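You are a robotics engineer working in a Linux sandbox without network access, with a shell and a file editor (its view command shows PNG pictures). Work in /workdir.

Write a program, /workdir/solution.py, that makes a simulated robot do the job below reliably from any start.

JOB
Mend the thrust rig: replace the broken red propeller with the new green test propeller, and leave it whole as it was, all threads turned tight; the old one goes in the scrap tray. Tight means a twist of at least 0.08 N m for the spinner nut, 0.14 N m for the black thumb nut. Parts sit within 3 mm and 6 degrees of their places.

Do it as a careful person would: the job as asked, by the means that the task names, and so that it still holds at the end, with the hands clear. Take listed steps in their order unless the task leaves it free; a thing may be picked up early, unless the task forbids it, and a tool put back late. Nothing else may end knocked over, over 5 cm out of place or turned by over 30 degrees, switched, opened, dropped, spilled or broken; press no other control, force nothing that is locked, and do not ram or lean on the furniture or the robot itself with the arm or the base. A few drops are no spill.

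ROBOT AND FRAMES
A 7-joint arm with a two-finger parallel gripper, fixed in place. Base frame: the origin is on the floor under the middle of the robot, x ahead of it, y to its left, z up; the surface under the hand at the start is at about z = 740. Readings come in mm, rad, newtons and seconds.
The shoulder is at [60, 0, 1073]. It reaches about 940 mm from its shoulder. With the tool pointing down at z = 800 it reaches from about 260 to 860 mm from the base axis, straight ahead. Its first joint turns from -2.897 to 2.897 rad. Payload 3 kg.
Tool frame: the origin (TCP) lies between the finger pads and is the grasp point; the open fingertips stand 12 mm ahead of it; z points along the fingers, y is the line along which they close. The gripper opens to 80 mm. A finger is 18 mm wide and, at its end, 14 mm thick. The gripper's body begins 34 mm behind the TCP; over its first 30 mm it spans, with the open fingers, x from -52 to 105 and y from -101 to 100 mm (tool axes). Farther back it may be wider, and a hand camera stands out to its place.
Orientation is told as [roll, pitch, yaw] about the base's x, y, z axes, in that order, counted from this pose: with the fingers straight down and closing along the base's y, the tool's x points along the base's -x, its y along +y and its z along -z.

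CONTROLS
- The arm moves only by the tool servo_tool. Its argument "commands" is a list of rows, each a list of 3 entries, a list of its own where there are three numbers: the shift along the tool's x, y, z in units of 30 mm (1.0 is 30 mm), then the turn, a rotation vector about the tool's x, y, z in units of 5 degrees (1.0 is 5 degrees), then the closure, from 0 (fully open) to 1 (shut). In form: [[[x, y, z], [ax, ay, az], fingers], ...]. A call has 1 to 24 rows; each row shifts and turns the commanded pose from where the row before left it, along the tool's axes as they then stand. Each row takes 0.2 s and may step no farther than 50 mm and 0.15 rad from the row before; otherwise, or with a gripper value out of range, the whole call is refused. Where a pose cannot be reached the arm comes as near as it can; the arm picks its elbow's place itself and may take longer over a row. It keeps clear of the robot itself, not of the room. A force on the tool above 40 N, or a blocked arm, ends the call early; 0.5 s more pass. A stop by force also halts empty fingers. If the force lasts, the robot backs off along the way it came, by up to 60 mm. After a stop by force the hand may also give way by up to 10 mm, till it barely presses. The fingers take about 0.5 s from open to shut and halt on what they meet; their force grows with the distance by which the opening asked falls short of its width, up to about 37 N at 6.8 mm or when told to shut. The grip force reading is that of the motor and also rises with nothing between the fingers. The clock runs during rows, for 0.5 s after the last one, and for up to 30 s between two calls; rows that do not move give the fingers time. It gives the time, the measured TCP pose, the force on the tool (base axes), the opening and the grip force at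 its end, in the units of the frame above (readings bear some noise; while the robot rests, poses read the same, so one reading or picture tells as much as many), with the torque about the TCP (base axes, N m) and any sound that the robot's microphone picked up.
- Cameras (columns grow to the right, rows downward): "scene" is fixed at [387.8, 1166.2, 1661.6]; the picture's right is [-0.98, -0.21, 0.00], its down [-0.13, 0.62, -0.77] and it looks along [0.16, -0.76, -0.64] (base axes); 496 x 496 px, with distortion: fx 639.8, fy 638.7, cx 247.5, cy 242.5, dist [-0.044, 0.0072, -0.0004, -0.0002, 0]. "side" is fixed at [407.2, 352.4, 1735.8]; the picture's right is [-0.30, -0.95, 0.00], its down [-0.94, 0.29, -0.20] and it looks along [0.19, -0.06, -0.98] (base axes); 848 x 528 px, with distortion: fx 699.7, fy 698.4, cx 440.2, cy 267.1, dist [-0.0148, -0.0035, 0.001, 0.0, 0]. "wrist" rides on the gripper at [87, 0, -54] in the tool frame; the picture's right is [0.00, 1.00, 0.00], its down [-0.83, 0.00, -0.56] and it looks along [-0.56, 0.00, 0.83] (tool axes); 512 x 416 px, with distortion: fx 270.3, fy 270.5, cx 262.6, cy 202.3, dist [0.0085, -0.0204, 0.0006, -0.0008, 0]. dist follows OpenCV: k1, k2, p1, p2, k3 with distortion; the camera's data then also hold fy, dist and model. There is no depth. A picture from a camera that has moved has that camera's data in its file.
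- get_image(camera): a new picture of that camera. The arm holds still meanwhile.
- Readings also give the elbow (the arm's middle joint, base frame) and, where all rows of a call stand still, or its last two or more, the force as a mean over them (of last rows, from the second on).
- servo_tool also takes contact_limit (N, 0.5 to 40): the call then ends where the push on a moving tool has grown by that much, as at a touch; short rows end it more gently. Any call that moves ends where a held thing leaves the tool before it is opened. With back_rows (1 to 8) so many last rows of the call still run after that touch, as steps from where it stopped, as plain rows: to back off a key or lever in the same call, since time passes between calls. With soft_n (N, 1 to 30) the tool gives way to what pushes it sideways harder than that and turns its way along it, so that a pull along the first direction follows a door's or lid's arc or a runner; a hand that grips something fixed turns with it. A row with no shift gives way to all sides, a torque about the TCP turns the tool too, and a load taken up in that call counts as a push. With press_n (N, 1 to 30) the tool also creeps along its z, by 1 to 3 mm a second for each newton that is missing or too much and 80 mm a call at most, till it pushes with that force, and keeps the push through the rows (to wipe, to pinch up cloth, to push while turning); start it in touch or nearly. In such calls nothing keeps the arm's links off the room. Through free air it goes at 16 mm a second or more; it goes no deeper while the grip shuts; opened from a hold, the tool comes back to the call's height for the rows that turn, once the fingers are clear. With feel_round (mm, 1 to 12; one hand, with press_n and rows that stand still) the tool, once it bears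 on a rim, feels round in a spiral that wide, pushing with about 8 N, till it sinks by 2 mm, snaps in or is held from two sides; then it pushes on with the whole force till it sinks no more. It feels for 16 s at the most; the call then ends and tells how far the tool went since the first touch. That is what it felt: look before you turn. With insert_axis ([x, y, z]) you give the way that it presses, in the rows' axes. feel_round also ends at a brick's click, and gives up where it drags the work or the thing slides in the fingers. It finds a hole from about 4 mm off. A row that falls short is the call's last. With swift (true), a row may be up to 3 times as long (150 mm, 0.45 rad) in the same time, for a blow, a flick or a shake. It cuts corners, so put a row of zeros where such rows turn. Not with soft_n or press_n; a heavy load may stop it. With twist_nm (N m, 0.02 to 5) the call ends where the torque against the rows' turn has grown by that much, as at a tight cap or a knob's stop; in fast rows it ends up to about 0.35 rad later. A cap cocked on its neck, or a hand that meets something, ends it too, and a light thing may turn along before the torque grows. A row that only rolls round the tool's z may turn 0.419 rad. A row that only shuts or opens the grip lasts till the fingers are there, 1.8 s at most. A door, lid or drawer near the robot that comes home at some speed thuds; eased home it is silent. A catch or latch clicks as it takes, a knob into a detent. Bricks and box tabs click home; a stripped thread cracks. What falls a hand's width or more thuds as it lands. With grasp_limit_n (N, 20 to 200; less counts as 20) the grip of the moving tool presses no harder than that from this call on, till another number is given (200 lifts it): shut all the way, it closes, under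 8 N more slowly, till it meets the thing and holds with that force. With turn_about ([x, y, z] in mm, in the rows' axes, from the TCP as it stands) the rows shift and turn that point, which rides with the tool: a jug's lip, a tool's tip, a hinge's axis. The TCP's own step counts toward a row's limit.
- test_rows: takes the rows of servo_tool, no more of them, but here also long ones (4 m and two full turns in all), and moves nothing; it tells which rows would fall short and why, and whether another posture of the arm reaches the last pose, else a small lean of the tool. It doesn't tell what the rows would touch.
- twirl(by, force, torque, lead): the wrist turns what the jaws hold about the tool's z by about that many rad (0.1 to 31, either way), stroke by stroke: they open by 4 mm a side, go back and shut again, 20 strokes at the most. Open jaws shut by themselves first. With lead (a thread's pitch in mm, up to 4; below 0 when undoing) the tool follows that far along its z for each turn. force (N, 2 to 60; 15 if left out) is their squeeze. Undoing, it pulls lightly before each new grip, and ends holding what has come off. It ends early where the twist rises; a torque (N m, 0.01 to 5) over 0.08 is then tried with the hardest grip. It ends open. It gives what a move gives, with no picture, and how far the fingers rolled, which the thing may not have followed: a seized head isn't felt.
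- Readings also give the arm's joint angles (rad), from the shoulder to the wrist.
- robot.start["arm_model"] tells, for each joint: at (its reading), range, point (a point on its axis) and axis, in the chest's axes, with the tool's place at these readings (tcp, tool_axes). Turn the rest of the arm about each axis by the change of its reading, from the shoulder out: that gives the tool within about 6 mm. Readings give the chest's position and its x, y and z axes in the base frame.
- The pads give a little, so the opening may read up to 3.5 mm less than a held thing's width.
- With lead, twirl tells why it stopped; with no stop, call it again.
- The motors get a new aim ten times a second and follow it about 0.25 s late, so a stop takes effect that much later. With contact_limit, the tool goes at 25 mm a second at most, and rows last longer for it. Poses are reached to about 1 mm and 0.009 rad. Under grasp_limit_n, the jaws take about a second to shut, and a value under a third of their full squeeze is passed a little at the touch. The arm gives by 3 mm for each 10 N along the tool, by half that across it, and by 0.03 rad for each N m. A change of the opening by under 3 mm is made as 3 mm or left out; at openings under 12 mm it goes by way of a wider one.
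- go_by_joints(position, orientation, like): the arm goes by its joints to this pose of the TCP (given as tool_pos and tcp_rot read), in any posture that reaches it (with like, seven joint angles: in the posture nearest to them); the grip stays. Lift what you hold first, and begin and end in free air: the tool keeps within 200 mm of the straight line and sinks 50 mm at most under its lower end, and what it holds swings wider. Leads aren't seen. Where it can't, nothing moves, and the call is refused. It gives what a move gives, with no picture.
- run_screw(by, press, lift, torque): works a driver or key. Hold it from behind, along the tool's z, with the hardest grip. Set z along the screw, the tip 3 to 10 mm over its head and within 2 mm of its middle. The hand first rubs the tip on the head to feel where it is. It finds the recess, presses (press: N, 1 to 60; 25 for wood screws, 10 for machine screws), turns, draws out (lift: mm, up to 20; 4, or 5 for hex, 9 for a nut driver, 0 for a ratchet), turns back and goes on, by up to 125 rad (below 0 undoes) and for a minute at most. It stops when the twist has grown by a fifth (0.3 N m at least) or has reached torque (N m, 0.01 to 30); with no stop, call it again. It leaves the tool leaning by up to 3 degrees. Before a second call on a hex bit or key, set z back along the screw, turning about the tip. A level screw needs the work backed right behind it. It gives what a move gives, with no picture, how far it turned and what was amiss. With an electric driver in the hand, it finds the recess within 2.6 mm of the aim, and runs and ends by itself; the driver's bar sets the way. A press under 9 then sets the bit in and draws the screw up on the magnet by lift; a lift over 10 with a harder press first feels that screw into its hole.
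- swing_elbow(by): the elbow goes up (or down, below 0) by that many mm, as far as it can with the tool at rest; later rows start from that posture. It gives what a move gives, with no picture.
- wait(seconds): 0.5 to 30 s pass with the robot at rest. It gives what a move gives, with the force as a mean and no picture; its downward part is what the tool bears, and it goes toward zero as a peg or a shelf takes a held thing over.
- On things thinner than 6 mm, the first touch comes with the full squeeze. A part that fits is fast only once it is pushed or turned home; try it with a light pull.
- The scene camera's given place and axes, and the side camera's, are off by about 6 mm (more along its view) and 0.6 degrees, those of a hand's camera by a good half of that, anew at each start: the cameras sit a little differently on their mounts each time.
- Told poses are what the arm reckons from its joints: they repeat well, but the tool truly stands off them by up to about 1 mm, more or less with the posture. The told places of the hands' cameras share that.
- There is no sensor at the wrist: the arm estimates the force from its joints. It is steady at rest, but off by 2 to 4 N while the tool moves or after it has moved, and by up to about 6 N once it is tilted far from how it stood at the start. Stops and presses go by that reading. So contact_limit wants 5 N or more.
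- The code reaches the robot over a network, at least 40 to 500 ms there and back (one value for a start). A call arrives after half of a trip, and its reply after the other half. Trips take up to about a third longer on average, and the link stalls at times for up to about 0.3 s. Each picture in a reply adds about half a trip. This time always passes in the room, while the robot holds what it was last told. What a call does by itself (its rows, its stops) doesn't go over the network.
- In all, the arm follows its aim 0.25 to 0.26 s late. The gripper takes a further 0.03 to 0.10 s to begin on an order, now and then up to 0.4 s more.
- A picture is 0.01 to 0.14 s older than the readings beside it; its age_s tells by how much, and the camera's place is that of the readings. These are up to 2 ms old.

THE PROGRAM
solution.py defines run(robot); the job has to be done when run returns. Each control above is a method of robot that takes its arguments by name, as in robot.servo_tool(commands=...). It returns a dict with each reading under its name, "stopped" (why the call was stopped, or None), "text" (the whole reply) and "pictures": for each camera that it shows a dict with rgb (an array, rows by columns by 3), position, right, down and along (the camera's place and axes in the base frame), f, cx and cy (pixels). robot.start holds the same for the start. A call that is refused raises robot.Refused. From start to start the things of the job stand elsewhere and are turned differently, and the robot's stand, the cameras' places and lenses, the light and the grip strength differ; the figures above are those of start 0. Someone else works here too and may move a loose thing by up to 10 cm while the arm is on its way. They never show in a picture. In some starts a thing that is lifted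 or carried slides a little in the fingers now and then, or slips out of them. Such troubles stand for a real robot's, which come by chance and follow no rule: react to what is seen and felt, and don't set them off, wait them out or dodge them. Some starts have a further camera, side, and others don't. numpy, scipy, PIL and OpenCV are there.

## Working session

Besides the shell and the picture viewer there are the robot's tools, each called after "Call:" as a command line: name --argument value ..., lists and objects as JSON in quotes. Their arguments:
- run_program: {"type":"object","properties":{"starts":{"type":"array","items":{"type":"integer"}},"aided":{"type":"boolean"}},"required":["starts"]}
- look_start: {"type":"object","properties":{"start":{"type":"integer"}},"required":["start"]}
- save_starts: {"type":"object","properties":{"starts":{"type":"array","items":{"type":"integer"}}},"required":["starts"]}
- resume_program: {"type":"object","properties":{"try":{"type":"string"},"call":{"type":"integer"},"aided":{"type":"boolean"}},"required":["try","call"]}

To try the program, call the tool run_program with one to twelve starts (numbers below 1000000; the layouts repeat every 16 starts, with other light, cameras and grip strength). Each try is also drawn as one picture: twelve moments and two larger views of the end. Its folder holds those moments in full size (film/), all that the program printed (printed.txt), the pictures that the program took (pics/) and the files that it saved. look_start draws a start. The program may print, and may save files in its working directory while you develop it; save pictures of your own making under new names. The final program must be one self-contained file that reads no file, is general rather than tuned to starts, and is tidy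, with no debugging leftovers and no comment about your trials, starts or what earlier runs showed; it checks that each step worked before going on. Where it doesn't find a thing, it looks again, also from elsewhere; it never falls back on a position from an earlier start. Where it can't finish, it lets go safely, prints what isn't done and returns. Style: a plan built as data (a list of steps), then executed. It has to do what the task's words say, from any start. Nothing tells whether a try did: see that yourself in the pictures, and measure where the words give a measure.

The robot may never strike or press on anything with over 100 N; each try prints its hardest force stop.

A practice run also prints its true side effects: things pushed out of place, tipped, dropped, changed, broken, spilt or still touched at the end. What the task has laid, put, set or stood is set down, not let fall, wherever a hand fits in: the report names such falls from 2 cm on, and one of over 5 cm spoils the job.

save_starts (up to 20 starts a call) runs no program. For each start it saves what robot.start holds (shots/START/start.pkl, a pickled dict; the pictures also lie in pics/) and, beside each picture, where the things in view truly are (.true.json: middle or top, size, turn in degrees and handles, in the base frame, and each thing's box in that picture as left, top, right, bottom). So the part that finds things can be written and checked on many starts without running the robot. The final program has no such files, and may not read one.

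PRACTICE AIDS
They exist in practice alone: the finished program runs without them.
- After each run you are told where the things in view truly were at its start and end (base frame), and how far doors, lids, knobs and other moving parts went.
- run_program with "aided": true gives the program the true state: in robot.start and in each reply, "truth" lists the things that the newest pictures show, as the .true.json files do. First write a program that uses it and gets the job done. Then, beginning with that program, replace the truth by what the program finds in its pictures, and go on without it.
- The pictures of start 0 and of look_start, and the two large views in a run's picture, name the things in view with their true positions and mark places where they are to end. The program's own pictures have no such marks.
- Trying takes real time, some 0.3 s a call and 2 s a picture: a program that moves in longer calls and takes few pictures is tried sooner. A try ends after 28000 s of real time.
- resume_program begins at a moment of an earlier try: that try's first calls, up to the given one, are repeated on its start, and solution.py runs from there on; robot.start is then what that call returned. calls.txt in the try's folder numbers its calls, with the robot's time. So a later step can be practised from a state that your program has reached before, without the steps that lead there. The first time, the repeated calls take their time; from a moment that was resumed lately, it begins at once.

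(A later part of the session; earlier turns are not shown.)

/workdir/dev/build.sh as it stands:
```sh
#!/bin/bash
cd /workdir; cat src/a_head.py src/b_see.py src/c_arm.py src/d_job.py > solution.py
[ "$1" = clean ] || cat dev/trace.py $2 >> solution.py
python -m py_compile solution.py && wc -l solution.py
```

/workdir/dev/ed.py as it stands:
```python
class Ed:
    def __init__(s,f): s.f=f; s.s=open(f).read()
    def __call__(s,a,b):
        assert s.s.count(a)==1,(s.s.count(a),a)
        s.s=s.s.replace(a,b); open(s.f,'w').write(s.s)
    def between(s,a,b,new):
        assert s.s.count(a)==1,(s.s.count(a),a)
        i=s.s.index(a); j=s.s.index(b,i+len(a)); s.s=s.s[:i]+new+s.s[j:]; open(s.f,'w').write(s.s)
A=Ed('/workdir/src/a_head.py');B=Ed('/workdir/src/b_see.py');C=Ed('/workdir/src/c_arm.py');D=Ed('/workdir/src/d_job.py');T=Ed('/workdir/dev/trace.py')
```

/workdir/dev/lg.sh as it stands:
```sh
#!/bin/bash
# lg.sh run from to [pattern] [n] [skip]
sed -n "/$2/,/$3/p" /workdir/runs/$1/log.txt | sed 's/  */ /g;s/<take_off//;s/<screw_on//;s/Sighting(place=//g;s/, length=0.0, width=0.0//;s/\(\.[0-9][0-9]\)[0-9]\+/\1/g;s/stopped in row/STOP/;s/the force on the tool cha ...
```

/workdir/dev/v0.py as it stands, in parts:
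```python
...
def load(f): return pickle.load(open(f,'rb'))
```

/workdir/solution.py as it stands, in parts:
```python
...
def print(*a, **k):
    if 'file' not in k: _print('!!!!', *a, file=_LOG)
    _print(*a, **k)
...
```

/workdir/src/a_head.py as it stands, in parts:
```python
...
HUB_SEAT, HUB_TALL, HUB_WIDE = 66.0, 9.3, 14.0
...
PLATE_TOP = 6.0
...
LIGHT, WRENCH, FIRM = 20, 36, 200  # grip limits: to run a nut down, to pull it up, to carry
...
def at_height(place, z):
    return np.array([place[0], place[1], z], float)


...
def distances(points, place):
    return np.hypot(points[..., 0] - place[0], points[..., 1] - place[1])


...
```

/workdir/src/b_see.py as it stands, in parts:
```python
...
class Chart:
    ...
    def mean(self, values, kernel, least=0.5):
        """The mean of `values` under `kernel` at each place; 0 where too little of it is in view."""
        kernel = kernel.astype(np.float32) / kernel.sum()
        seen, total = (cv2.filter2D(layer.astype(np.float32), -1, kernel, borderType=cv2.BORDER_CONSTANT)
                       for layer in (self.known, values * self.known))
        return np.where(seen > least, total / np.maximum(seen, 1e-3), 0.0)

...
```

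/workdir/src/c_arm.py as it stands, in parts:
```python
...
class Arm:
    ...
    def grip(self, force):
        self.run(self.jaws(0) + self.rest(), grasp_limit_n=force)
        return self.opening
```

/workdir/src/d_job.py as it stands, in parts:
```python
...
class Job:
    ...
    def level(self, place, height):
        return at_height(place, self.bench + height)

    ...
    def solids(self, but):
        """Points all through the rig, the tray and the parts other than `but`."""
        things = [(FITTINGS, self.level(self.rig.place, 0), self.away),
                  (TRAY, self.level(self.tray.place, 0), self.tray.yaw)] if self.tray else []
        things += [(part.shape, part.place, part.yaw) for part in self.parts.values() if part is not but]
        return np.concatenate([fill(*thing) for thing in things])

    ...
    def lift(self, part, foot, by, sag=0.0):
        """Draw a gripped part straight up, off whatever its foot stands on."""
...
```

```bash
cd /workdir && dev/lg.sh 032_start28 'DROPAT 1' 'Stopped' 'roomiest|STOP|grip<grab|changes|look wrist' 24; echo; dev/lg.sh 032_start20 'DROPAT 1' 'Stopped' 'roomiest|STOP|grip<grab|changes|look wrist' 24
```

```text
 = find_changes [([642.25, 357.33, 750.6 ]), yaw=0.0, score=0.24
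 = roomiest (([634.07, 357.88, 762.16]), (3.10), ([-0.01, -0.3 , 0. ]))
 445 802.1 reach_for<grab<hold conta=7 [629.4 359.1 774.1] y3.10 [ -0.7 -17.2] F [0. 0.2 3.1] op 30.9 g 0.1 STOP 4: (contact)
 446 803.6 touch<reach_for<grab conta=5 [629.2 359.1 774.1] y3.10 [ -0.7 -17.2] F [-0.5 -0.7 3.1] op 30.9 g 0.1 STOP 5: (contact)
 449 807.4 grip<grab<hold grasp=20 [629.6 359.2 773.7] y3.10 [ -0.7 -16.9] F [ 0.1 -1.3 4.2] op 0.0 g 8.4 STOP 1: the force on the tool passed its limit at 40 N 
!!!! recover 1: STOP 1: the force on the tool passed its limit at 40 N 
 450 807.4 v088 look wrist [('spinner n', [646, 359, 758], 121, 0), ('broken re', [675, 374, 811], -91, 0)]
 = find_changes [([651.35, 355.69, 750.6 ]), yaw=0.0, score=0.25
 = roomiest (([642.14, 356.11, 762.79]), (0.09), ([ 0.05, -0.52, 0. ]))
 468 845.8 reach_for<grab<hold conta=7 [635.5 355.8 775. ] y0.09 [ 2.6 -29.4] F [ 0.2 -0.8 0.2] op 30.7 g 0.0 STOP 3: (contact)
 469 847.3 touch<reach_for<grab conta=5 [635.5 355.7 775. ] y0.09 [ 2.6 -29.4] F [-0.2 -1.6 0.6] op 30.7 g 0.1 STOP 5: (contact)
 472 851.4 grip<grab<hold grasp=20 [635.4 355.2 774.6] y0.09 [ 2.6 -29.5] F [ 0.7 -1.9 0.4] op 0.0 g 7.2 
 473 851.4 v092 look wrist [('spinner n', [654, 357, 758], 117, 0), ('broken re', [675, 374, 811], -91, 0)]
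 = find_changes [([661.67, 356.58, 750.6 ]), yaw=0.0, score=0.25
 = roomiest (([624.88, 359.18, 762.79]), (-0.31), ([-0.16, -0.49, 0. ]))
 488 886.3 reach_for<grab<hold conta=7 [619.3 361.3 773.3] y-0.32 [ -9.4 -28.4] F [ 2.6 0. -0.3] op 30.8 g 0.0 STOP 5: (contact)
 489 887.8 touch<reach_for<grab conta=5 [619.2 361.4 773.3] y-0.32 [ -9.2 -28.4] F [ 1.9 -0.2 0.4] op 30.8 g 0.5 STOP 5: (contact)
 492 891.9 grip<grab<hold grasp=20 [619.8 360.7 772.9] y-0.31 [ -9.3 -28.3] F [-0.4 -0.4 0.6] op 0.0 g 5.2 
 493 891.9 v096 look wrist [('spinner n', [654, 357, 758], 117, 0), ('broken re', [675, 374, 811], -91, 0)]
 = find_changes [([661.81, 355.04, 750.6 ]), yaw=0.0, score=0.26
 = roomiest (([625.29, 357.82, 762.82]), (2.88), ([-0.15, -0.58, 0. ]))
 508 928.4 reach_for<grab<hold conta=7 [618.2 359.8 774.3] y2.89 [ -8.6 -33.3] F [ 2. -1. -0.1] op 30.8 g 0.1 STOP 5: (contact)
 509 929.9 touch<reach_for<grab conta=5 [618. 359.9 774.2] y2.89 [ -8.6 -33.3] F [ 0.9 -0.9 -0.5] op 30.8 g 0.1 STOP 5: (contact)
 512 933.8 grip<grab<hold grasp=20 [618.5 359.5 773.3] y2.89 [ -8.9 -33.3] F [ 1.5 -1.6 0.4] op 0.0 g 12.1 

 = find_changes [([659.46, 470.12, 751.2 ]), yaw=0.0, score=0.22
 = roomiest (([624.14, 468.45, 763.27]), (2.81), ([-0.14, -0.43, 0. ]))
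 488 1065.3 reach_for<grab<hold conta=7 [621.8 470. 768.6] y2.81 [ -8.5 -24.2] F [-1.1 -0.1 -0.6] op 31.0 g 0.0 STOP 9: (contact)
 489 1067.0 touch<reach_for<grab conta=5 [621.9 470.7 767.9] y2.81 [ -8.5 -24.2] F [-0.6 -0.4 -0.8] op 31.0 g 0.0 STOP 4: (contact)
 492 1072.1 grip<grab<hold grasp=20 [621.9 469.8 767.6] y2.81 [ -8.6 -24.1] F [-0.4 0.6 -0.8] op 0.0 g 11.9 
 493 1072.1 v089 look wrist [('spinner n', [653, 472, 758], 121, 0), ('broken re', [676, 473, 811], -91, 0)]
 = find_changes [([658.67, 470.41, 751.2 ]), yaw=0.0, score=0.24
 = roomiest (([623.53, 468.8 , 763.39]), (-0.38), ([-0.19, -0.48, 0. ]))
 508 1116.9 reach_for<grab<hold conta=7 [621.8 470.5 767.1] y-0.38 [-11. -27.8] F [ 0.4 1. -1.8] op 30.5 g 0.1 STOP 9: (contact)
 509 1119.7 touch<reach_for<grab conta=5 [621. 471.1 763.3] y-0.38 [-11.1 -27.7] F [-1. 0.3 -0.1] op 30.7 g 0.1 STOP 9: (contact)
 512 1124.7 grip<grab<hold grasp=20 [620.8 470.8 763.3] y-0.38 [-11.2 -27.6] F [-1.3 -0.3 0.6] op 0.0 g 9.3 
 513 1124.7 v093 look wrist [('spinner n', [653, 472, 758], 121, 0), ('broken re', [676, 473, 811], -91, 0)]
 = find_changes [([657.95, 470.32, 751.2 ]), yaw=0.0, score=0.22
 = roomiest (([622.38, 468.93, 763.32]), (2.81), ([-0.22, -0.66, 0. ]))
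 529 1172.2 touch<reach_for<grab conta=5 [620.1 470.9 764.7] y2.82 [-12.4 -38.2] F [ 0.3 0.6 -1.9] op 30.7 g 0.0 STOP 6: (contact)
 532 1177.1 grip<grab<hold grasp=20 [621.5 469.7 764. ] y2.82 [-12.5 -38.2] F [-0.1 -0.3 -1.4] op 0.0 g 6.0 
 533 1177.1 v097 look wrist [('spinner n', [653, 472, 758], 121, 0), ('broken re', [676, 473, 811], -91, 0)]
 = find_changes [([658.9, 470.6, 751.2]), yaw=0.0, score=0.24
 = roomiest (([624.03, 468.47, 762.97]), (0.01), ([ 0.01, -0.35, 0. ]))
 549 1225.1 touch<reach_for<grab conta=5 [623.3 468.8 763. ] y0.02 [ 0.3 -20. ] F [-1.8 -0.3 0.6] op 30.7 g 0.1 STOP 5: (contact)
 552 1230.2 grip<grab<hold grasp=20 [623.1 467.9 762.8] y0.02 [ 0.5 -20. ] F [-0.1 0.2 1. ] op 0.0 g 11.5 
 553 1230.2 v101 look wrist [('spinner n', [653, 472, 758], 121, 0), ('broken re', [676, 473, 811], -91, 0)]
 = find_changes [([658.82, 470.15, 751.2 ]), yaw=0.0, score=0.22
 = roomiest (([623.84, 467.87, 763.27]), (3.41), ([ 0.12, -0.43, -0. ]))
```

```bash
cd /workdir && python - <<'E'
exec(open('dev/ed.py').read())
D('''            under = solids[(distances(solids, place) < 4) & (solids[:, 2] < self.bench + 45), 2]
            return at_height(place, under.max(initial=self.bench))
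''','''            under = solids[distances(solids, place) < 4, 2] - self.bench
            top = under[under < HUB_SEAT - 5].max(initial=0)
            return self.level(place, top if top < 25 else PLATE_TOP)
''')
D('''        self.lift(part, foot, 8, sag=0.25 * part.reach)
        self.vain_grips.clear()
''','''        self.lift(part, foot, 8, sag=0.25 * part.reach)
        if part.tight and abs(self.arm.opening - part.wide) < 1.5:
            self.arm.grip(FIRM)
        self.vain_grips.clear()
''')
E
cat dev/x6.py
```

```text
# experiment: deliberate drops during carries, with the normal recovery
N_DROPS, SHARE = 3, 0.85
_carry = Job.carry; _S = {}
def _dropping(self, place, yaw, tilt):
    arm, part = self.arm, self.held
    if not _S:
        pic = arm.robot.start['pictures']['scene']
        _S['rng'] = rng = np.random.default_rng(int(abs(np.sum(pic['position']) * 1000 + pic['f'] * 77)) % 1000003 + 1)
        keys = [(n, i) for n in self.parts for i in (0, 1) if (n, i) not in (('red propeller', 1), ('green propeller', 0))]
        _S['plan'] = [keys[i] for i in rng.permutation(len(keys))[:N_DROPS]]; _log('DROPPLAN', _S['plan'])
    inward, outward = apart(place, part.home) < 20, apart(arm.aim, part.home) < 20
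    key = (part.name, int(inward))
    if inward == outward or key not in _S['plan']: return _carry(self, place, yaw, tilt)
    _S['plan'].remove(key); share = _S['rng'].uniform(0.02, SHARE); real = arm.run
    def cut(rows, **k):
        arm.run = real
        way = np.cumsum([np.hypot(*r[0][:2]) for r in rows]); n = int(np.searchsorted(way, way[-1] * (1 - share if inward else share)))
        rows = rows[:n] + [[r[0], r[1], 1 - (arm.opening + 4) / 80] for r in rows[n:n + 2]]
        arm.send(rows); arm.sync(); arm.send(arm.jaws(0) + arm.rest(2))
        _log('DROPAT', part.name, 'in' if inward else 'out', (spin(-self.away) @ (arm.place - self.level(self.rig.place, 0))).round())
    arm.run = cut
    return _carry(self, place, yaw, tilt)
Job.carry = _dropping
```

```bash
cd /workdir && dev/build.sh dev dev/x6.py
```

```text
1925 solution.py
```

Call:
run_program --starts '[40,41,42,44,45,46,47,48,49,50,51,52]' --aided true

```text
start 40: the program ran to its end; ended at 1456 s after 739 calls; force stops 0; side effects: none; picture: runs/033_start40/film.png
truly, at the start (base frame, mm): green test propeller middle [593.0, 330.0, 762.0], turned -79.0 degrees; propeller guard middle [433.0, 592.0, 850.0], turned -45.0 degrees; spinner nut middle [433.0, 592.0, 826.0], turned -45.0 degrees; black thumb nut middle [491.0, 534.0, 850.0], turned -45.0 degrees; black thumb nut middle [375.0, 650.0, 850.0], turned -45.0 degrees; broken red propeller middle [435.0, 603.0, 811.0], turned -100.0 degrees; scrap tray top [707.0, 410.0, 744.0], turned -45.0 degrees; propeller peg middle [593.0, 330.0, 753.0], turned -79.0 degrees; timer battery middle [219.0, 700.0, 751.0], turned -37.0 degrees
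truly, at the end (base frame, mm): green test propeller middle [433.0, 592.0, 811.0], turned -100.0 degrees; propeller guard middle [433.0, 593.0, 850.0], turned -45.0 degrees; spinner nut middle [433.0, 592.0, 826.0], turned -92.0 degrees; black thumb nut middle [491.0, 534.0, 850.0], turned 178.0 degrees; black thumb nut middle [375.0, 650.0, 850.0], turned -141.0 degrees; broken red propeller middle [694.0, 410.0, 748.0], turned -45.0 degrees; scrap tray top [707.0, 410.0, 744.0], turned -45.0 degrees; propeller peg middle [593.0, 330.0, 753.0], turned -79.0 degrees; timer battery middle [219.0, 700.0, 751.0], turned -37.0 degrees
take off the near thumb nut: the near thumb nut slipped from the fingers
take off the guard: the guard slipped from the fingers
take off the spinner nut: the spinner nut slipped from the fingers
The rig is mended.

start 41: the program ran to its end; ended at 1584 s after 833 calls; force stops 0; side effects: none; picture: runs/033_start41/film.png
truly, at the start (base frame, mm): green test propeller middle [499.0, 103.0, 762.0], turned -96.0 degrees; propeller guard middle [625.0, 362.0, 850.0], turned -90.0 degrees; spinner nut middle [625.0, 362.0, 826.0], turned -90.0 degrees; black thumb nut middle [625.0, 280.0, 850.0], turned -90.0 degrees; black thumb nut middle [625.0, 444.0, 850.0], turned -90.0 degrees; broken red propeller middle [634.0, 368.0, 811.0], turned -145.0 degrees; scrap tray top [690.0, 40.0, 744.0], turned -90.0 degrees; timer battery middle [550.0, 590.0, 751.0], turned -82.0 degrees; propeller peg middle [499.0, 103.0, 753.0], turned -96.0 degrees
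truly, at the end (base frame, mm): green test propeller middle [625.0, 362.0, 811.0], turned -144.0 degrees; propeller guard middle [625.0, 362.0, 850.0], turned -90.0 degrees; spinner nut middle [625.0, 362.0, 826.0], turned -124.0 degrees; black thumb nut middle [625.0, 280.0, 850.0], turned 173.0 degrees; black thumb nut middle [625.0, 444.0, 850.0], turned -127.0 degrees; broken red propeller middle [681.0, 51.0, 748.0], turned -93.0 degrees; scrap tray top [690.0, 40.0, 744.0], turned -90.0 degrees; propeller peg middle [499.0, 103.0, 753.0], turned -96.0 degrees; scrap tray middle [690.0, 40.0, 755.0], turned -90.0 degrees
take off the guard: stopped in row 24: the held thing left the tool; the commanded pose is now the measured one
screw the spinner nut on tight: the spinner nut slipped from the fingers
screw the near thumb nut on tight: the near thumb nut slipped from the fingers
screw the far thumb nut on tight: the far thumb nut slipped from the fingers
The rig is mended.

start 42: the program ran to its end; ended at 1845 s after 976 calls; force stops 0; side effects: none; picture: runs/033_start42/film.png
truly, at the start (base frame, mm): green test propeller middle [334.0, 398.0, 762.0], turned -70.0 degrees; propeller guard middle [292.0, 663.0, 850.0], turned -45.0 degrees; spinner nut middle [292.0, 663.0, 826.0], turned -45.0 degrees; black thumb nut middle [350.0, 605.0, 850.0], turned -45.0 degrees; black thumb nut middle [234.0, 721.0, 850.0], turned -45.0 degrees; broken red propeller middle [294.0, 674.0, 811.0], turned -100.0 degrees; scrap tray top [566.0, 481.0, 744.0], turned -45.0 degrees; propeller peg middle [334.0, 398.0, 753.0], turned -70.0 degrees
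truly, at the end (base frame, mm): green test propeller middle [292.0, 663.0, 811.0], turned -99.0 degrees; propeller guard middle [293.0, 662.0, 850.0], turned -45.0 degrees; spinner nut middle [292.0, 663.0, 826.0], turned -26.0 degrees; black thumb nut middle [350.0, 605.0, 850.0], turned -158.0 degrees; black thumb nut middle [234.0, 721.0, 850.0], turned 9.0 degrees; broken red propeller middle [569.0, 466.0, 748.0], turned 136.0 degrees; scrap tray top [566.0, 481.0, 744.0], turned -45.0 degrees; propeller peg middle [334.0, 398.0, 753.0], turned -70.0 degrees
put the red propeller in the scrap tray: the red propeller slipped from the fingers
screw the spinner nut on tight: the spinner nut slipped from the fingers
screw the spinner nut on tight: the spinner nut is not on its thread
screw the far thumb nut on tight: the far thumb nut slipped from the fingers
screw the far thumb nut on tight: the far thumb nut is not on its thread
screw the far thumb nut on tight: the far thumb nut sank too far onto its stud, and has been turned over
The rig is mended.

start 44: the program ran to its end; ended at 1663 s after 816 calls; force stops 0; side effects: none; picture: runs/033_start44/film.png
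truly, at the start (base frame, mm): green test propeller middle [573.0, 35.0, 762.0], turned -60.0 degrees; propeller guard middle [675.0, 362.0, 850.0], turned -90.0 degrees; spinner nut middle [675.0, 362.0, 826.0], turned -90.0 degrees; black thumb nut middle [675.0, 280.0, 850.0], turned -90.0 degrees; black thumb nut middle [675.0, 444.0, 850.0], turned -90.0 degrees; broken red propeller middle [684.0, 368.0, 811.0], turned -145.0 degrees; scrap tray top [740.0, 40.0, 744.0], turned -90.0 degrees
truly, at the end (base frame, mm): green test propeller middle [675.0, 362.0, 811.0], turned 36.0 degrees; propeller guard middle [675.0, 362.0, 850.0], turned -90.0 degrees; spinner nut middle [675.0, 362.0, 826.0], turned -143.0 degrees; black thumb nut middle [675.0, 280.0, 850.0], turned 114.0 degrees; black thumb nut middle [675.0, 444.0, 850.0], turned 154.0 degrees; broken red propeller middle [730.0, 53.0, 748.0], turned -89.0 degrees; scrap tray top [740.0, 40.0, 744.0], turned -90.0 degrees; propeller peg middle [573.0, 35.0, 753.0], turned -60.0 degrees
take off the near thumb nut: the near thumb nut slipped from the fingers
screw the spinner nut on tight: the spinner nut slipped from the fingers
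screw the spinner nut on tight: the jaws did not get the spinner nut
screw the near thumb nut on tight: the near thumb nut slipped from the fingers
The rig is mended.

start 45: the program ran to its end; ended at 1600 s after 892 calls; force stops 0; side effects: none; picture: runs/033_start45/film.png
truly, at the start (base frame, mm): green test propeller middle [513.0, 225.0, 762.0], turned -74.0 degrees; propeller guard middle [675.0, 412.0, 850.0], turned -90.0 degrees; spinner nut middle [675.0, 412.0, 826.0], turned -90.0 degrees; black thumb nut middle [675.0, 330.0, 850.0], turned -90.0 degrees; black thumb nut middle [675.0, 494.0, 850.0], turned -90.0 degrees; broken red propeller middle [684.0, 418.0, 811.0], turned -145.0 degrees; scrap tray top [740.0, 90.0, 744.0], turned -90.0 degrees
truly, at the end (base frame, mm): green test propeller middle [675.0, 412.0, 811.0], turned -144.0 degrees; propeller guard middle [675.0, 413.0, 850.0], turned -90.0 degrees; spinner nut middle [675.0, 412.0, 826.0], turned 153.0 degrees; black thumb nut middle [675.0, 330.0, 850.0], turned -110.0 degrees; black thumb nut middle [675.0, 494.0, 850.0], turned -154.0 degrees; broken red propeller middle [731.0, 78.0, 748.0], turned 88.0 degrees; scrap tray top [740.0, 90.0, 744.0], turned -90.0 degrees; propeller peg middle [513.0, 225.0, 753.0], turned -74.0 degrees; scrap tray middle [740.0, 90.0, 755.0], turned -90.0 degrees
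take off the guard: the guard slipped from the fingers
put the red propeller in the scrap tray: the red propeller slipped from the fingers
put the green propeller on the shaft: the green propeller slipped from the fingers
put the green propeller on the shaft: the green propeller does not lie free
screw the near thumb nut on tight: stopped in row 17: the held thing left the tool; the commanded pose is now the measured one
The rig is mended.

start 46: the program ran to its end; ended at 1660 s after 817 calls; force stops 0; side effects: none; picture: runs/033_start46/film.png
truly, at the start (base frame, mm): green test propeller middle [627.0, 192.0, 762.0], turned -84.0 degrees; propeller guard middle [725.0, 412.0, 850.0], turned -90.0 degrees; spinner nut middle [725.0, 412.0, 826.0], turned -90.0 degrees; black thumb nut middle [725.0, 330.0, 850.0], turned -90.0 degrees; black thumb nut middle [725.0, 494.0, 850.0], turned -90.0 degrees; broken red propeller middle [734.0, 418.0, 811.0], turned -145.0 degrees; scrap tray top [782.0, 176.0, 744.0], turned 98.0 degrees; propeller peg middle [627.0, 192.0, 753.0], turned -84.0 degrees
truly, at the end (base frame, mm): green test propeller middle [725.0, 412.0, 811.0], turned -144.0 degrees; propeller guard middle [725.0, 412.0, 850.0], turned -90.0 degrees; spinner nut middle [725.0, 412.0, 826.0], turned -156.0 degrees; black thumb nut middle [725.0, 330.0, 850.0], turned 73.0 degrees; black thumb nut middle [725.0, 494.0, 850.0], turned -54.0 degrees; broken red propeller middle [773.0, 163.0, 748.0], turned 95.0 degrees; scrap tray top [782.0, 176.0, 744.0], turned 98.0 degrees; propeller peg middle [627.0, 192.0, 753.0], turned -84.0 degrees; scrap tray middle [782.0, 176.0, 755.0], turned 98.0 degrees
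take off the near thumb nut: the near thumb nut slipped from the fingers
take off the far thumb nut: the far thumb nut slipped from the fingers
take off the far thumb nut: the jaws did not get the far thumb nut
take off the spinner nut: the spinner nut slipped from the fingers
The rig is mended.

start 47: the program ran to its end; ended at 1437 s after 775 calls; force stops 0; side effects: none; picture: runs/033_start47/film.png
truly, at the start (base frame, mm): green test propeller middle [500.0, 397.0, 762.0], turned -36.0 degrees; propeller guard middle [363.0, 663.0, 850.0], turned -45.0 degrees; spinner nut middle [363.0, 663.0, 826.0], turned -45.0 degrees; black thumb nut middle [421.0, 605.0, 850.0], turned -45.0 degrees; black thumb nut middle [305.0, 721.0, 850.0], turned -45.0 degrees; broken red propeller middle [365.0, 674.0, 811.0], turned -100.0 degrees; scrap tray top [636.0, 481.0, 744.0], turned -45.0 degrees; propeller peg middle [500.0, 397.0, 753.0], turned -36.0 degrees; scrap tray middle [636.0, 481.0, 755.0], turned -45.0 degrees
truly, at the end (base frame, mm): green test propeller middle [363.0, 663.0, 811.0], turned -100.0 degrees; propeller guard middle [363.0, 663.0, 850.0], turned -45.0 degrees; spinner nut middle [363.0, 663.0, 826.0], turned -88.0 degrees; black thumb nut middle [421.0, 605.0, 850.0], turned -164.0 degrees; black thumb nut middle [305.0, 721.0, 850.0], turned -136.0 degrees; broken red propeller middle [621.0, 480.0, 748.0], turned -45.0 degrees; scrap tray top [636.0, 481.0, 744.0], turned -45.0 degrees; propeller peg middle [500.0, 397.0, 753.0], turned -36.0 degrees
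take off the spinner nut: the spinner nut slipped from the fingers
put the red propeller in the scrap tray: the red propeller slipped from the fingers
put the green propeller on the shaft: the green propeller slipped from the fingers
The rig is mended.

start 48: the program ran to its end; ended at 908 s after 509 calls; force stops 0; side effects: ts nut1 on the floor; picture: runs/033_start48/film.png
truly, at the start (base frame, mm): green test propeller middle [540.0, 96.0, 762.0], turned -78.0 degrees; propeller guard middle [625.0, 412.0, 850.0], turned -90.0 degrees; spinner nut middle [625.0, 412.0, 826.0], turned -90.0 degrees; black thumb nut middle [625.0, 330.0, 850.0], turned -90.0 degrees; black thumb nut middle [625.0, 494.0, 850.0], turned -90.0 degrees; broken red propeller middle [634.0, 418.0, 811.0], turned -145.0 degrees; scrap tray top [686.0, 221.0, 744.0], turned 92.0 degrees; propeller peg middle [540.0, 96.0, 753.0], turned -78.0 degrees; timer battery middle [550.0, 640.0, 751.0], turned -82.0 degrees; scrap tray middle [686.0, 221.0, 755.0], turned 92.0 degrees
truly, at the end (base frame, mm): green test propeller middle [540.0, 96.0, 762.0], turned -78.0 degrees; propeller guard middle [625.0, 412.0, 850.0], turned -90.0 degrees; spinner nut middle [625.0, 412.0, 826.0], turned -90.0 degrees; black thumb nut middle [476.0, 255.0, 746.0], turned -179.0 degrees; broken red propeller middle [634.0, 418.0, 811.0], turned -145.0 degrees; scrap tray top [686.0, 221.0, 744.0], turned 92.0 degrees
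take off the near thumb nut: the near thumb nut slipped from the fingers
take off the far thumb nut: the far thumb nut slipped from the fingers
take off the far thumb nut: the far thumb nut is not to be seen
take off the far thumb nut: the far thumb nut is not to be seen
take off the far thumb nut: the far thumb nut is not to be seen
take off the far thumb nut: the far thumb nut is not to be seen
take off the far thumb nut: the far thumb nut is not to be seen
take off the far thumb nut: the far thumb nut is not to be seen
take off the far thumb nut: the far thumb nut is not to be seen
Stopped at "take off the far thumb nut": GiveUp('8 tries failed').
Not done: take off the far thumb nut; take off the guard; note how the blades stand; look over the open rig; take off the spinner nut; put the red propeller in the scrap tray; put the green propeller on the shaft; look over the rig with its new propeller; screw the spinner nut on tight; put the guard on its posts; look over the rig with its guard; screw the near thumb nut on tight; screw the far thumb nut on tight; check the guard; take the hand clear.

start 49: the program ran to its end; ended at 2454 s after 1120 calls; force stops 0; side effects: none; picture: runs/033_start49/film.png
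truly, at the start (base frame, mm): green test propeller middle [681.0, 66.0, 762.0], turned -111.0 degrees; propeller guard middle [675.0, 412.0, 850.0], turned -90.0 degrees; spinner nut middle [675.0, 412.0, 826.0], turned -90.0 degrees; black thumb nut middle [675.0, 330.0, 850.0], turned -90.0 degrees; black thumb nut middle [675.0, 494.0, 850.0], turned -90.0 degrees; broken red propeller middle [684.0, 418.0, 811.0], turned -145.0 degrees; scrap tray top [579.0, 241.0, 744.0], turned -177.0 degrees
truly, at the end (base frame, mm): green test propeller middle [675.0, 412.0, 811.0], turned -144.0 degrees; propeller guard middle [675.0, 412.0, 850.0], turned -90.0 degrees; spinner nut middle [675.0, 412.0, 826.0], turned -134.0 degrees; black thumb nut middle [675.0, 330.0, 850.0], turned 102.0 degrees; black thumb nut middle [675.0, 494.0, 850.0], turned -137.0 degrees; broken red propeller middle [593.0, 232.0, 748.0], turned -176.0 degrees; scrap tray top [579.0, 241.0, 744.0], turned -177.0 degrees; scrap tray middle [579.0, 241.0, 755.0], turned -177.0 degrees; propeller peg middle [681.0, 66.0, 753.0], turned -111.0 degrees
take off the far thumb nut: the far thumb nut slipped from the fingers
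screw the spinner nut on tight: stopped in row 24: the held thing left the tool; the commanded pose is now the measured one
screw the spinner nut on tight: stopped in row 15: the held thing left the tool; the commanded pose is now the measured one
screw the near thumb nut on tight: the near thumb nut slipped from the fingers
screw the near thumb nut on tight: the near thumb nut sank too far onto its stud, and has been turned over
screw the far thumb nut on tight: the far thumb nut slipped from the fingers
The rig is mended.

start 50: the program ran to its end; ended at 1336 s after 767 calls; force stops 0; side effects: ts nut0 on the floor; picture: runs/033_start50/film.png
truly, at the start (base frame, mm): green test propeller middle [630.0, 231.0, 762.0], turned -81.0 degrees; propeller guard middle [725.0, 412.0, 850.0], turned -90.0 degrees; spinner nut middle [725.0, 412.0, 826.0], turned -90.0 degrees; black thumb nut middle [725.0, 330.0, 850.0], turned -90.0 degrees; black thumb nut middle [725.0, 494.0, 850.0], turned -90.0 degrees; broken red propeller middle [734.0, 418.0, 811.0], turned -145.0 degrees; scrap tray top [790.0, 90.0, 744.0], turned -90.0 degrees; propeller peg middle [630.0, 231.0, 753.0], turned -81.0 degrees
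truly, at the end (base frame, mm): green test propeller middle [725.0, 412.0, 811.0], turned -144.0 degrees; propeller guard middle [725.0, 412.0, 850.0], turned -90.0 degrees; spinner nut middle [725.0, 412.0, 826.0], turned 178.0 degrees; black thumb nut middle [795.0, -375.0, 6.0], turned 164.0 degrees; black thumb nut middle [465.0, 378.0, 746.0], turned -56.0 degrees; broken red propeller middle [782.0, 100.0, 748.0], turned -93.0 degrees; scrap tray top [790.0, 90.0, 744.0], turned -90.0 degrees
put the red propeller in the scrap tray: the red propeller slipped from the fingers
put the guard on its posts: the guard slipped from the fingers
screw the near thumb nut on tight: the near thumb nut slipped from the fingers
screw the near thumb nut on tight: the near thumb nut is not to be seen
screw the near thumb nut on tight: the near thumb nut is not to be seen
screw the near thumb nut on tight: the near thumb nut is not to be seen
screw the near thumb nut on tight: the near thumb nut is not to be seen
screw the near thumb nut on tight: the near thumb nut is not to be seen
screw the near thumb nut on tight: the near thumb nut is not to be seen
screw the near thumb nut on tight: the near thumb nut is not to be seen
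Stopped at "screw the near thumb nut on tight": GiveUp('8 tries failed').
Not done: screw the near thumb nut on tight; screw the far thumb nut on tight; check the guard; take the hand clear.

start 51: the program ran to its end; ended at 1613 s after 867 calls; force stops 0; side effects: none; picture: runs/033_start51/film.png
truly, at the start (base frame, mm): green test propeller middle [508.0, 259.0, 762.0], turned -116.0 degrees; propeller guard middle [675.0, 462.0, 850.0], turned -90.0 degrees; spinner nut middle [675.0, 462.0, 826.0], turned -90.0 degrees; black thumb nut middle [675.0, 380.0, 850.0], turned -90.0 degrees; black thumb nut middle [675.0, 544.0, 850.0], turned -90.0 degrees; broken red propeller middle [684.0, 468.0, 811.0], turned -145.0 degrees; scrap tray top [740.0, 140.0, 744.0], turned -90.0 degrees; propeller peg middle [508.0, 259.0, 753.0], turned -116.0 degrees
truly, at the end (base frame, mm): green test propeller middle [675.0, 463.0, 811.0], turned -144.0 degrees; propeller guard middle [675.0, 462.0, 850.0], turned -90.0 degrees; spinner nut middle [675.0, 462.0, 826.0], turned 150.0 degrees; black thumb nut middle [675.0, 380.0, 850.0], turned 41.0 degrees; black thumb nut middle [675.0, 544.0, 850.0], turned -41.0 degrees; broken red propeller middle [732.0, 155.0, 748.0], turned -92.0 degrees; scrap tray top [740.0, 140.0, 744.0], turned -90.0 degrees; propeller peg middle [508.0, 259.0, 753.0], turned -116.0 degrees; scrap tray middle [740.0, 140.0, 755.0], turned -90.0 degrees
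put the red propeller in the scrap tray: the red propeller slipped from the fingers
screw the spinner nut on tight: the spinner nut slipped from the fingers
screw the near thumb nut on tight: the near thumb nut slipped from the fingers
The rig is mended.

start 52: the program ran to its end; ended at 1747 s after 958 calls; force stops 0; side effects: none; picture: runs/033_start52/film.png
truly, at the start (base frame, mm): green test propeller middle [528.0, 253.0, 762.0], turned -72.0 degrees; propeller guard middle [675.0, 462.0, 850.0], turned -90.0 degrees; spinner nut middle [675.0, 462.0, 826.0], turned -90.0 degrees; black thumb nut middle [675.0, 380.0, 850.0], turned -90.0 degrees; black thumb nut middle [675.0, 544.0, 850.0], turned -90.0 degrees; broken red propeller middle [684.0, 468.0, 811.0], turned -145.0 degrees; scrap tray top [740.0, 140.0, 744.0], turned -90.0 degrees; propeller peg middle [528.0, 253.0, 753.0], turned -72.0 degrees
truly, at the end (base frame, mm): green test propeller middle [675.0, 461.0, 811.0], turned -145.0 degrees; propeller guard middle [675.0, 463.0, 850.0], turned -90.0 degrees; spinner nut middle [675.0, 462.0, 826.0], turned -156.0 degrees; black thumb nut middle [675.0, 380.0, 850.0], turned -144.0 degrees; black thumb nut middle [675.0, 544.0, 850.0], turned -41.0 degrees; broken red propeller middle [732.0, 152.0, 748.0], turned -93.0 degrees; scrap tray top [740.0, 140.0, 744.0], turned -90.0 degrees; propeller peg middle [528.0, 253.0, 753.0], turned -72.0 degrees; scrap tray middle [740.0, 140.0, 755.0], turned -90.0 degrees
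put the red propeller in the scrap tray: the red propeller slipped from the fingers
put the green propeller on the shaft: stopped in row 10: the held thing left the tool; the commanded pose is now the measured one
put the guard on its posts: the guard slipped from the fingers
screw the near thumb nut on tight: the jaws did not get the near thumb nut
screw the near thumb nut on tight: the near thumb nut slipped from the fingers
screw the near thumb nut on tight: the near thumb nut sank too far onto its stud, and has been turned over
The rig is mended.
```

```bash
cd /workdir && grep -H DROPAT runs/033_*/log.txt | sed 's/runs.033_//;s/.log.txt:DROPAT//' | grep nut; dev/lg.sh 033_start48 'DROPAT far' 'Stopped' 'look|changes' 8;  dev/lg.sh 033_start50 'DROPAT near' 'Stopped' 'look|changes' 8; dev/lg.sh 033_start42 'DROPAT spinner' 'not on its thread' 'STOP|= touch|= comes|= turn|= feel|spinner n' 60
```

```text
start40 near thumb nut out [ -50. -128.   86.]
start40 spinner nut out [-128.   50.   31.]
start41 spinner nut in [-200.   43.   31.]
start41 near thumb nut in [ -50. -128.   78.]
start41 far thumb nut in [-14.  81. 138.]
start42 spinner nut in [ -1.  -0. 110.]
start42 far thumb nut in [ -1.  82. 139.]
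start44 near thumb nut out [ -46. -128.   78.]
start44 spinner nut in [-175.    5.   30.]
start44 near thumb nut in [ -28. -109.  138.]
start46 near thumb nut out [ -39. -120.  111.]
start46 far thumb nut out [-225.  -24.   31.]
start46 spinner nut out [-160.   28.   32.]
start47 spinner nut out [-164.   56.   31.]
start48 near thumb nut out [ -72. -135.   76.]
start48 far thumb nut out [-27.  82. 138.]
start49 far thumb nut out [-41.  81. 128.]
start49 near thumb nut in [ -38. -120.   78.]
start49 far thumb nut in [-186.   48.   27.]
start50 near thumb nut in [-10. -92. 138.]
start51 spinner nut in [-146.   43.   33.]
start51 near thumb nut in [ -9. -92. 139.]
start52 near thumb nut in [ -38. -120.   94.]
 190 346.7 v033 look wrist [('p guard', [625, 412, 850], -90, 0), ('spinner n', [625, 412, 826], -90, 0), ('broken re', [634, 418, 811], -145, 0)]
 193 351.6 travel<look_at<confirm [571.3 494.3 929.8] y0.01 [ 0. -0.] F [ 1. 0.5 -0.2] op 30.0 g 0.0 
 194 351.6 v034 look<look_at<confirm wrist 
 197 355.4 v035 look<overviews<find_fallen wrist [('p guard', [625, 412, 850], -90, 0), ('spinner n', [625, 412, 826], -90, 0)]
 = find_changes []
 199 358.2 v036 look<overviews<find_fallen wrist 
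 = find_changes []
 200 358.2 v037 look<hints<search side 
 525 940.0 v101 look wrist [('green tes', [725, 412, 811], -144, 0), ('p guard', [725, 412, 850], -90, 0), ('spinner n', [725, 412, 826], 178, 0)]
 528 946.0 travel<look_at<confirm [687.9 318.9 930.6] y0.00 [ 0. -0.1] F [ 1.7 0.5 -0.9] op 29.9 g 0.1 
 529 947.4 square_elbow<travel<look_at [687.5 318.9 980.5] y0.00 [ 0. -0.1] F [ 0.2 0.3 -1.1] op 29.9 g 0.0 
 530 948.8 square_elbow<travel<look_at [687.4 318.8 980.4] y-0.00 [-0.3 -0.1] F [ 0.3 -1.7 -0.7] op 29.9 g 0.1 
 531 950.1 square_elbow<travel<look_at [687.5 319.8 930. ] y-0.00 [0.2 0.2] F [-0.1 -0.2 0.5] op 29.9 g 0.0 
 532 950.1 v102 look<look_at<confirm wrist 
 535 953.9 v103 look<overviews<find_fallen wrist [('green tes', [725, 412, 811], -144, 0), ('p guard', [725, 412, 850], -90, 0), ('spinner n', [725, 412, 826], 178, 0)]
 = find_changes []
DROPAT spinner nut in [ -1. -0. 110.]
!!!! screw the spinner nut on tight: the spinner nut slipped from the fingers
!!!! screw the spinner nut on tight: the spinner nut is not on its thread
```

```bash
cd /workdir && cp -r src keep/src_033 && dev/build.sh clean && awk 'length>120{print FILENAME": "FNR": "length}' solution.py; python - <<'E'
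import ast,re,glob,pickle
src=open('solution.py').read(); tree=ast.parse(src)
names=set()
for n in ast.walk(tree):
    if isinstance(n,(ast.FunctionDef,ast.ClassDef)): names.add(n.name)
    if isinstance(n,ast.Name) and isinstance(n.ctx,ast.Store): names.add(n.id)
    if isinstance(n,ast.Attribute) and isinstance(n.ctx,ast.Store): names.add(n.attr)
print([x for x in names if len(re.findall(r'\b'+x+r'\b',src))<2])
# unused locals / args
for f in ast.walk(tree):
    if isinstance(f,ast.FunctionDef):
        st={n.id for n in ast.walk(f) if isinstance(n,ast.Name) and isinstance(n.ctx,ast.Store)}|{a.arg for a in f.args.args}
        ld={n.id for n in ast.walk(f) if isinstance(n,ast.Name) and isinstance(n.ctx,ast.Load)}
        u=st-ld-{'_','self'}
        if u: print(f.name,u)
for d in sorted(glob.glob('shots/*/start.pkl')):
    s=pickle.load(open(d,'rb')); print(d.split('/')[1],'side' in s['pictures'],end='; ')
E
for d in runs/033_* runs/026_*; do ls $d/pics | grep -c side; done | xargs
```

```text
1834 solution.py
[]
0 True; 1 True; 10 True; 11 True; 12 True; 13 True; 14 True; 15 True; 2 True; 3 True; 4 True; 5 True; 6 True; 7 True; 8 True; 9 True; 8 8 8 8 8 8 8 22 8 22 10 8 8 8 8 8 8 8 8 8 8 8 8 8
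```

Call:
save_starts --starts '[700,1001,2502,5003,9004,20005,54326,77777,123456,250009,400010,555555,654321,800013,900014,999999]'

```text
shots/700: start.pkl, pics/000_scene.true.json, pics/000_wrist.true.json, pics/000_side.true.json
shots/1001: start.pkl, pics/000_scene.true.json, pics/000_wrist.true.json, pics/000_side.true.json
shots/2502: start.pkl, pics/000_scene.true.json, pics/000_wrist.true.json, pics/000_side.true.json
shots/5003: start.pkl, pics/000_scene.true.json, pics/000_wrist.true.json, pics/000_side.true.json
shots/9004: start.pkl, pics/000_scene.true.json, pics/000_wrist.true.json, pics/000_side.true.json
shots/20005: start.pkl, pics/000_scene.true.json, pics/000_wrist.true.json, pics/000_side.true.json
shots/54326: start.pkl, pics/000_scene.true.json, pics/000_wrist.true.json, pics/000_side.true.json
shots/77777: start.pkl, pics/000_scene.true.json, pics/000_wrist.true.json, pics/000_side.true.json
shots/123456: start.pkl, pics/000_scene.true.json, pics/000_wrist.true.json, pics/000_side.true.json
shots/250009: start.pkl, pics/000_scene.true.json, pics/000_wrist.true.json, pics/000_side.true.json
shots/400010: start.pkl, pics/000_scene.true.json, pics/000_wrist.true.json, pics/000_side.true.json
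shots/555555: start.pkl, pics/000_scene.true.json, pics/000_wrist.true.json, pics/000_side.true.json
shots/654321: start.pkl, pics/000_scene.true.json, pics/000_wrist.true.json, pics/000_side.true.json
shots/800013: start.pkl, pics/000_scene.true.json, pics/000_wrist.true.json, pics/000_side.true.json
shots/900014: start.pkl, pics/000_scene.true.json, pics/000_wrist.true.json, pics/000_side.true.json
shots/999999: start.pkl, pics/000_scene.true.json, pics/000_wrist.true.json, pics/000_side.true.json
```

```bash
cd /workdir && python - <<'E'
import glob,pickle,numpy as np
for d in sorted(glob.glob('shots/*/start.pkl'),key=lambda d:int(d.split('/')[1]))[14:]:
    s=pickle.load(open(d,'rb')); print(d.split('/')[1],int(d.split('/')[1])%16,list(s['pictures']),s['tool_pos'],np.round(s['pictures']['scene']['position']),s['pictures']['wrist']['rgb'].shape, round(s['pictures']['wrist']['f']), s['pictures']['wrist']['rgb'].mean().round())
E
```

```text
14 14 ['scene', 'wrist', 'side'] [392.4, 266.1, 1041.5] [ 560.  984. 1366.] (416, 512, 3) 270 97.0
15 15 ['scene', 'wrist', 'side'] [331.7, 299.3, 1144.5] [-316.  570. 1366.] (416, 512, 3) 270 119.0
700 12 ['scene', 'wrist', 'side'] [398.2, 277.4, 1074.5] [ 356.  796. 1441.] (416, 512, 3) 270 114.0
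1001 9 ['scene', 'wrist', 'side'] [408.0, -144.6, 1056.5] [ 103.  981. 1754.] (416, 512, 3) 270 108.0
2502 6 ['scene', 'wrist', 'side'] [366.6, 423.1, 1079.2] [ 319.  912. 1354.] (416, 512, 3) 270 111.0
5003 11 ['scene', 'wrist', 'side'] [463.3, -8.8, 1144.4] [  -7.  766. 1818.] (416, 512, 3) 270 99.0
9004 12 ['scene', 'wrist', 'side'] [245.1, 497.2, 1136.2] [ 195. -177. 1653.] (416, 512, 3) 270 123.0
20005 5 ['scene', 'wrist', 'side'] [540.6, -109.0, 1054.8] [ 247.  609. 1499.] (416, 512, 3) 270 117.0
54326 6 ['scene', 'wrist', 'side'] [197.9, 417.2, 1132.9] [ 203.  780. 1596.] (416, 512, 3) 270 101.0
77777 1 ['scene', 'wrist', 'side'] [539.4, -119.2, 1070.3] [ 237.  816. 1343.] (416, 512, 3) 270 100.0
123456 0 ['scene', 'wrist', 'side'] [182.7, 354.0, 1070.3] [  -4. 1075. 1680.] (416, 512, 3) 270 108.0
250009 9 ['scene', 'wrist', 'side'] [240.4, 471.8, 1123.8] [ 115. -155. 1615.] (416, 512, 3) 270 131.0
400010 10 ['scene', 'wrist', 'side'] [256.3, 462.3, 1095.3] [-342.  588. 1428.] (416, 512, 3) 270 112.0
555555 3 ['scene', 'wrist', 'side'] [466.8, 204.2, 1123.1] [  55.  726. 1460.] (416, 512, 3) 270 109.0
654321 1 ['scene', 'wrist', 'side'] [489.8, 184.1, 1109.3] [ 202.  811. 1321.] (416, 512, 3) 270 107.0
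800013 13 ['scene', 'wrist', 'side'] [526.7, -54.6, 1138.1] [ 100. 1080. 1638.] (416, 512, 3) 270 94.0
900014 14 ['scene', 'wrist', 'side'] [358.7, 421.6, 1138.4] [ 358. 1160. 1682.] (416, 512, 3) 270 127.0
999999 15 ['scene', 'wrist', 'side'] [43.3, 485.5, 1073.7] [-235.  785. 1416.] (416, 512, 3) 270 110.0
```

```bash
cd /workdir; ls; cat dev/build.sh; wc -l src/*.py solution.py
```

```text
__pycache__
dev
keep
pics
runs
shots
solution.py
src
start0
view
#!/bin/bash
cd /workdir; cat src/a_head.py src/b_see.py src/c_arm.py src/d_job.py > solution.py
[ "$1" = clean ] || cat dev/trace.py $2 >> solution.py
python -m py_compile solution.py && wc -l solution.py
   102 src/a_head.py
   373 src/b_see.py
   233 src/c_arm.py
  1126 src/d_job.py
  1834 solution.py
  3668 total
```

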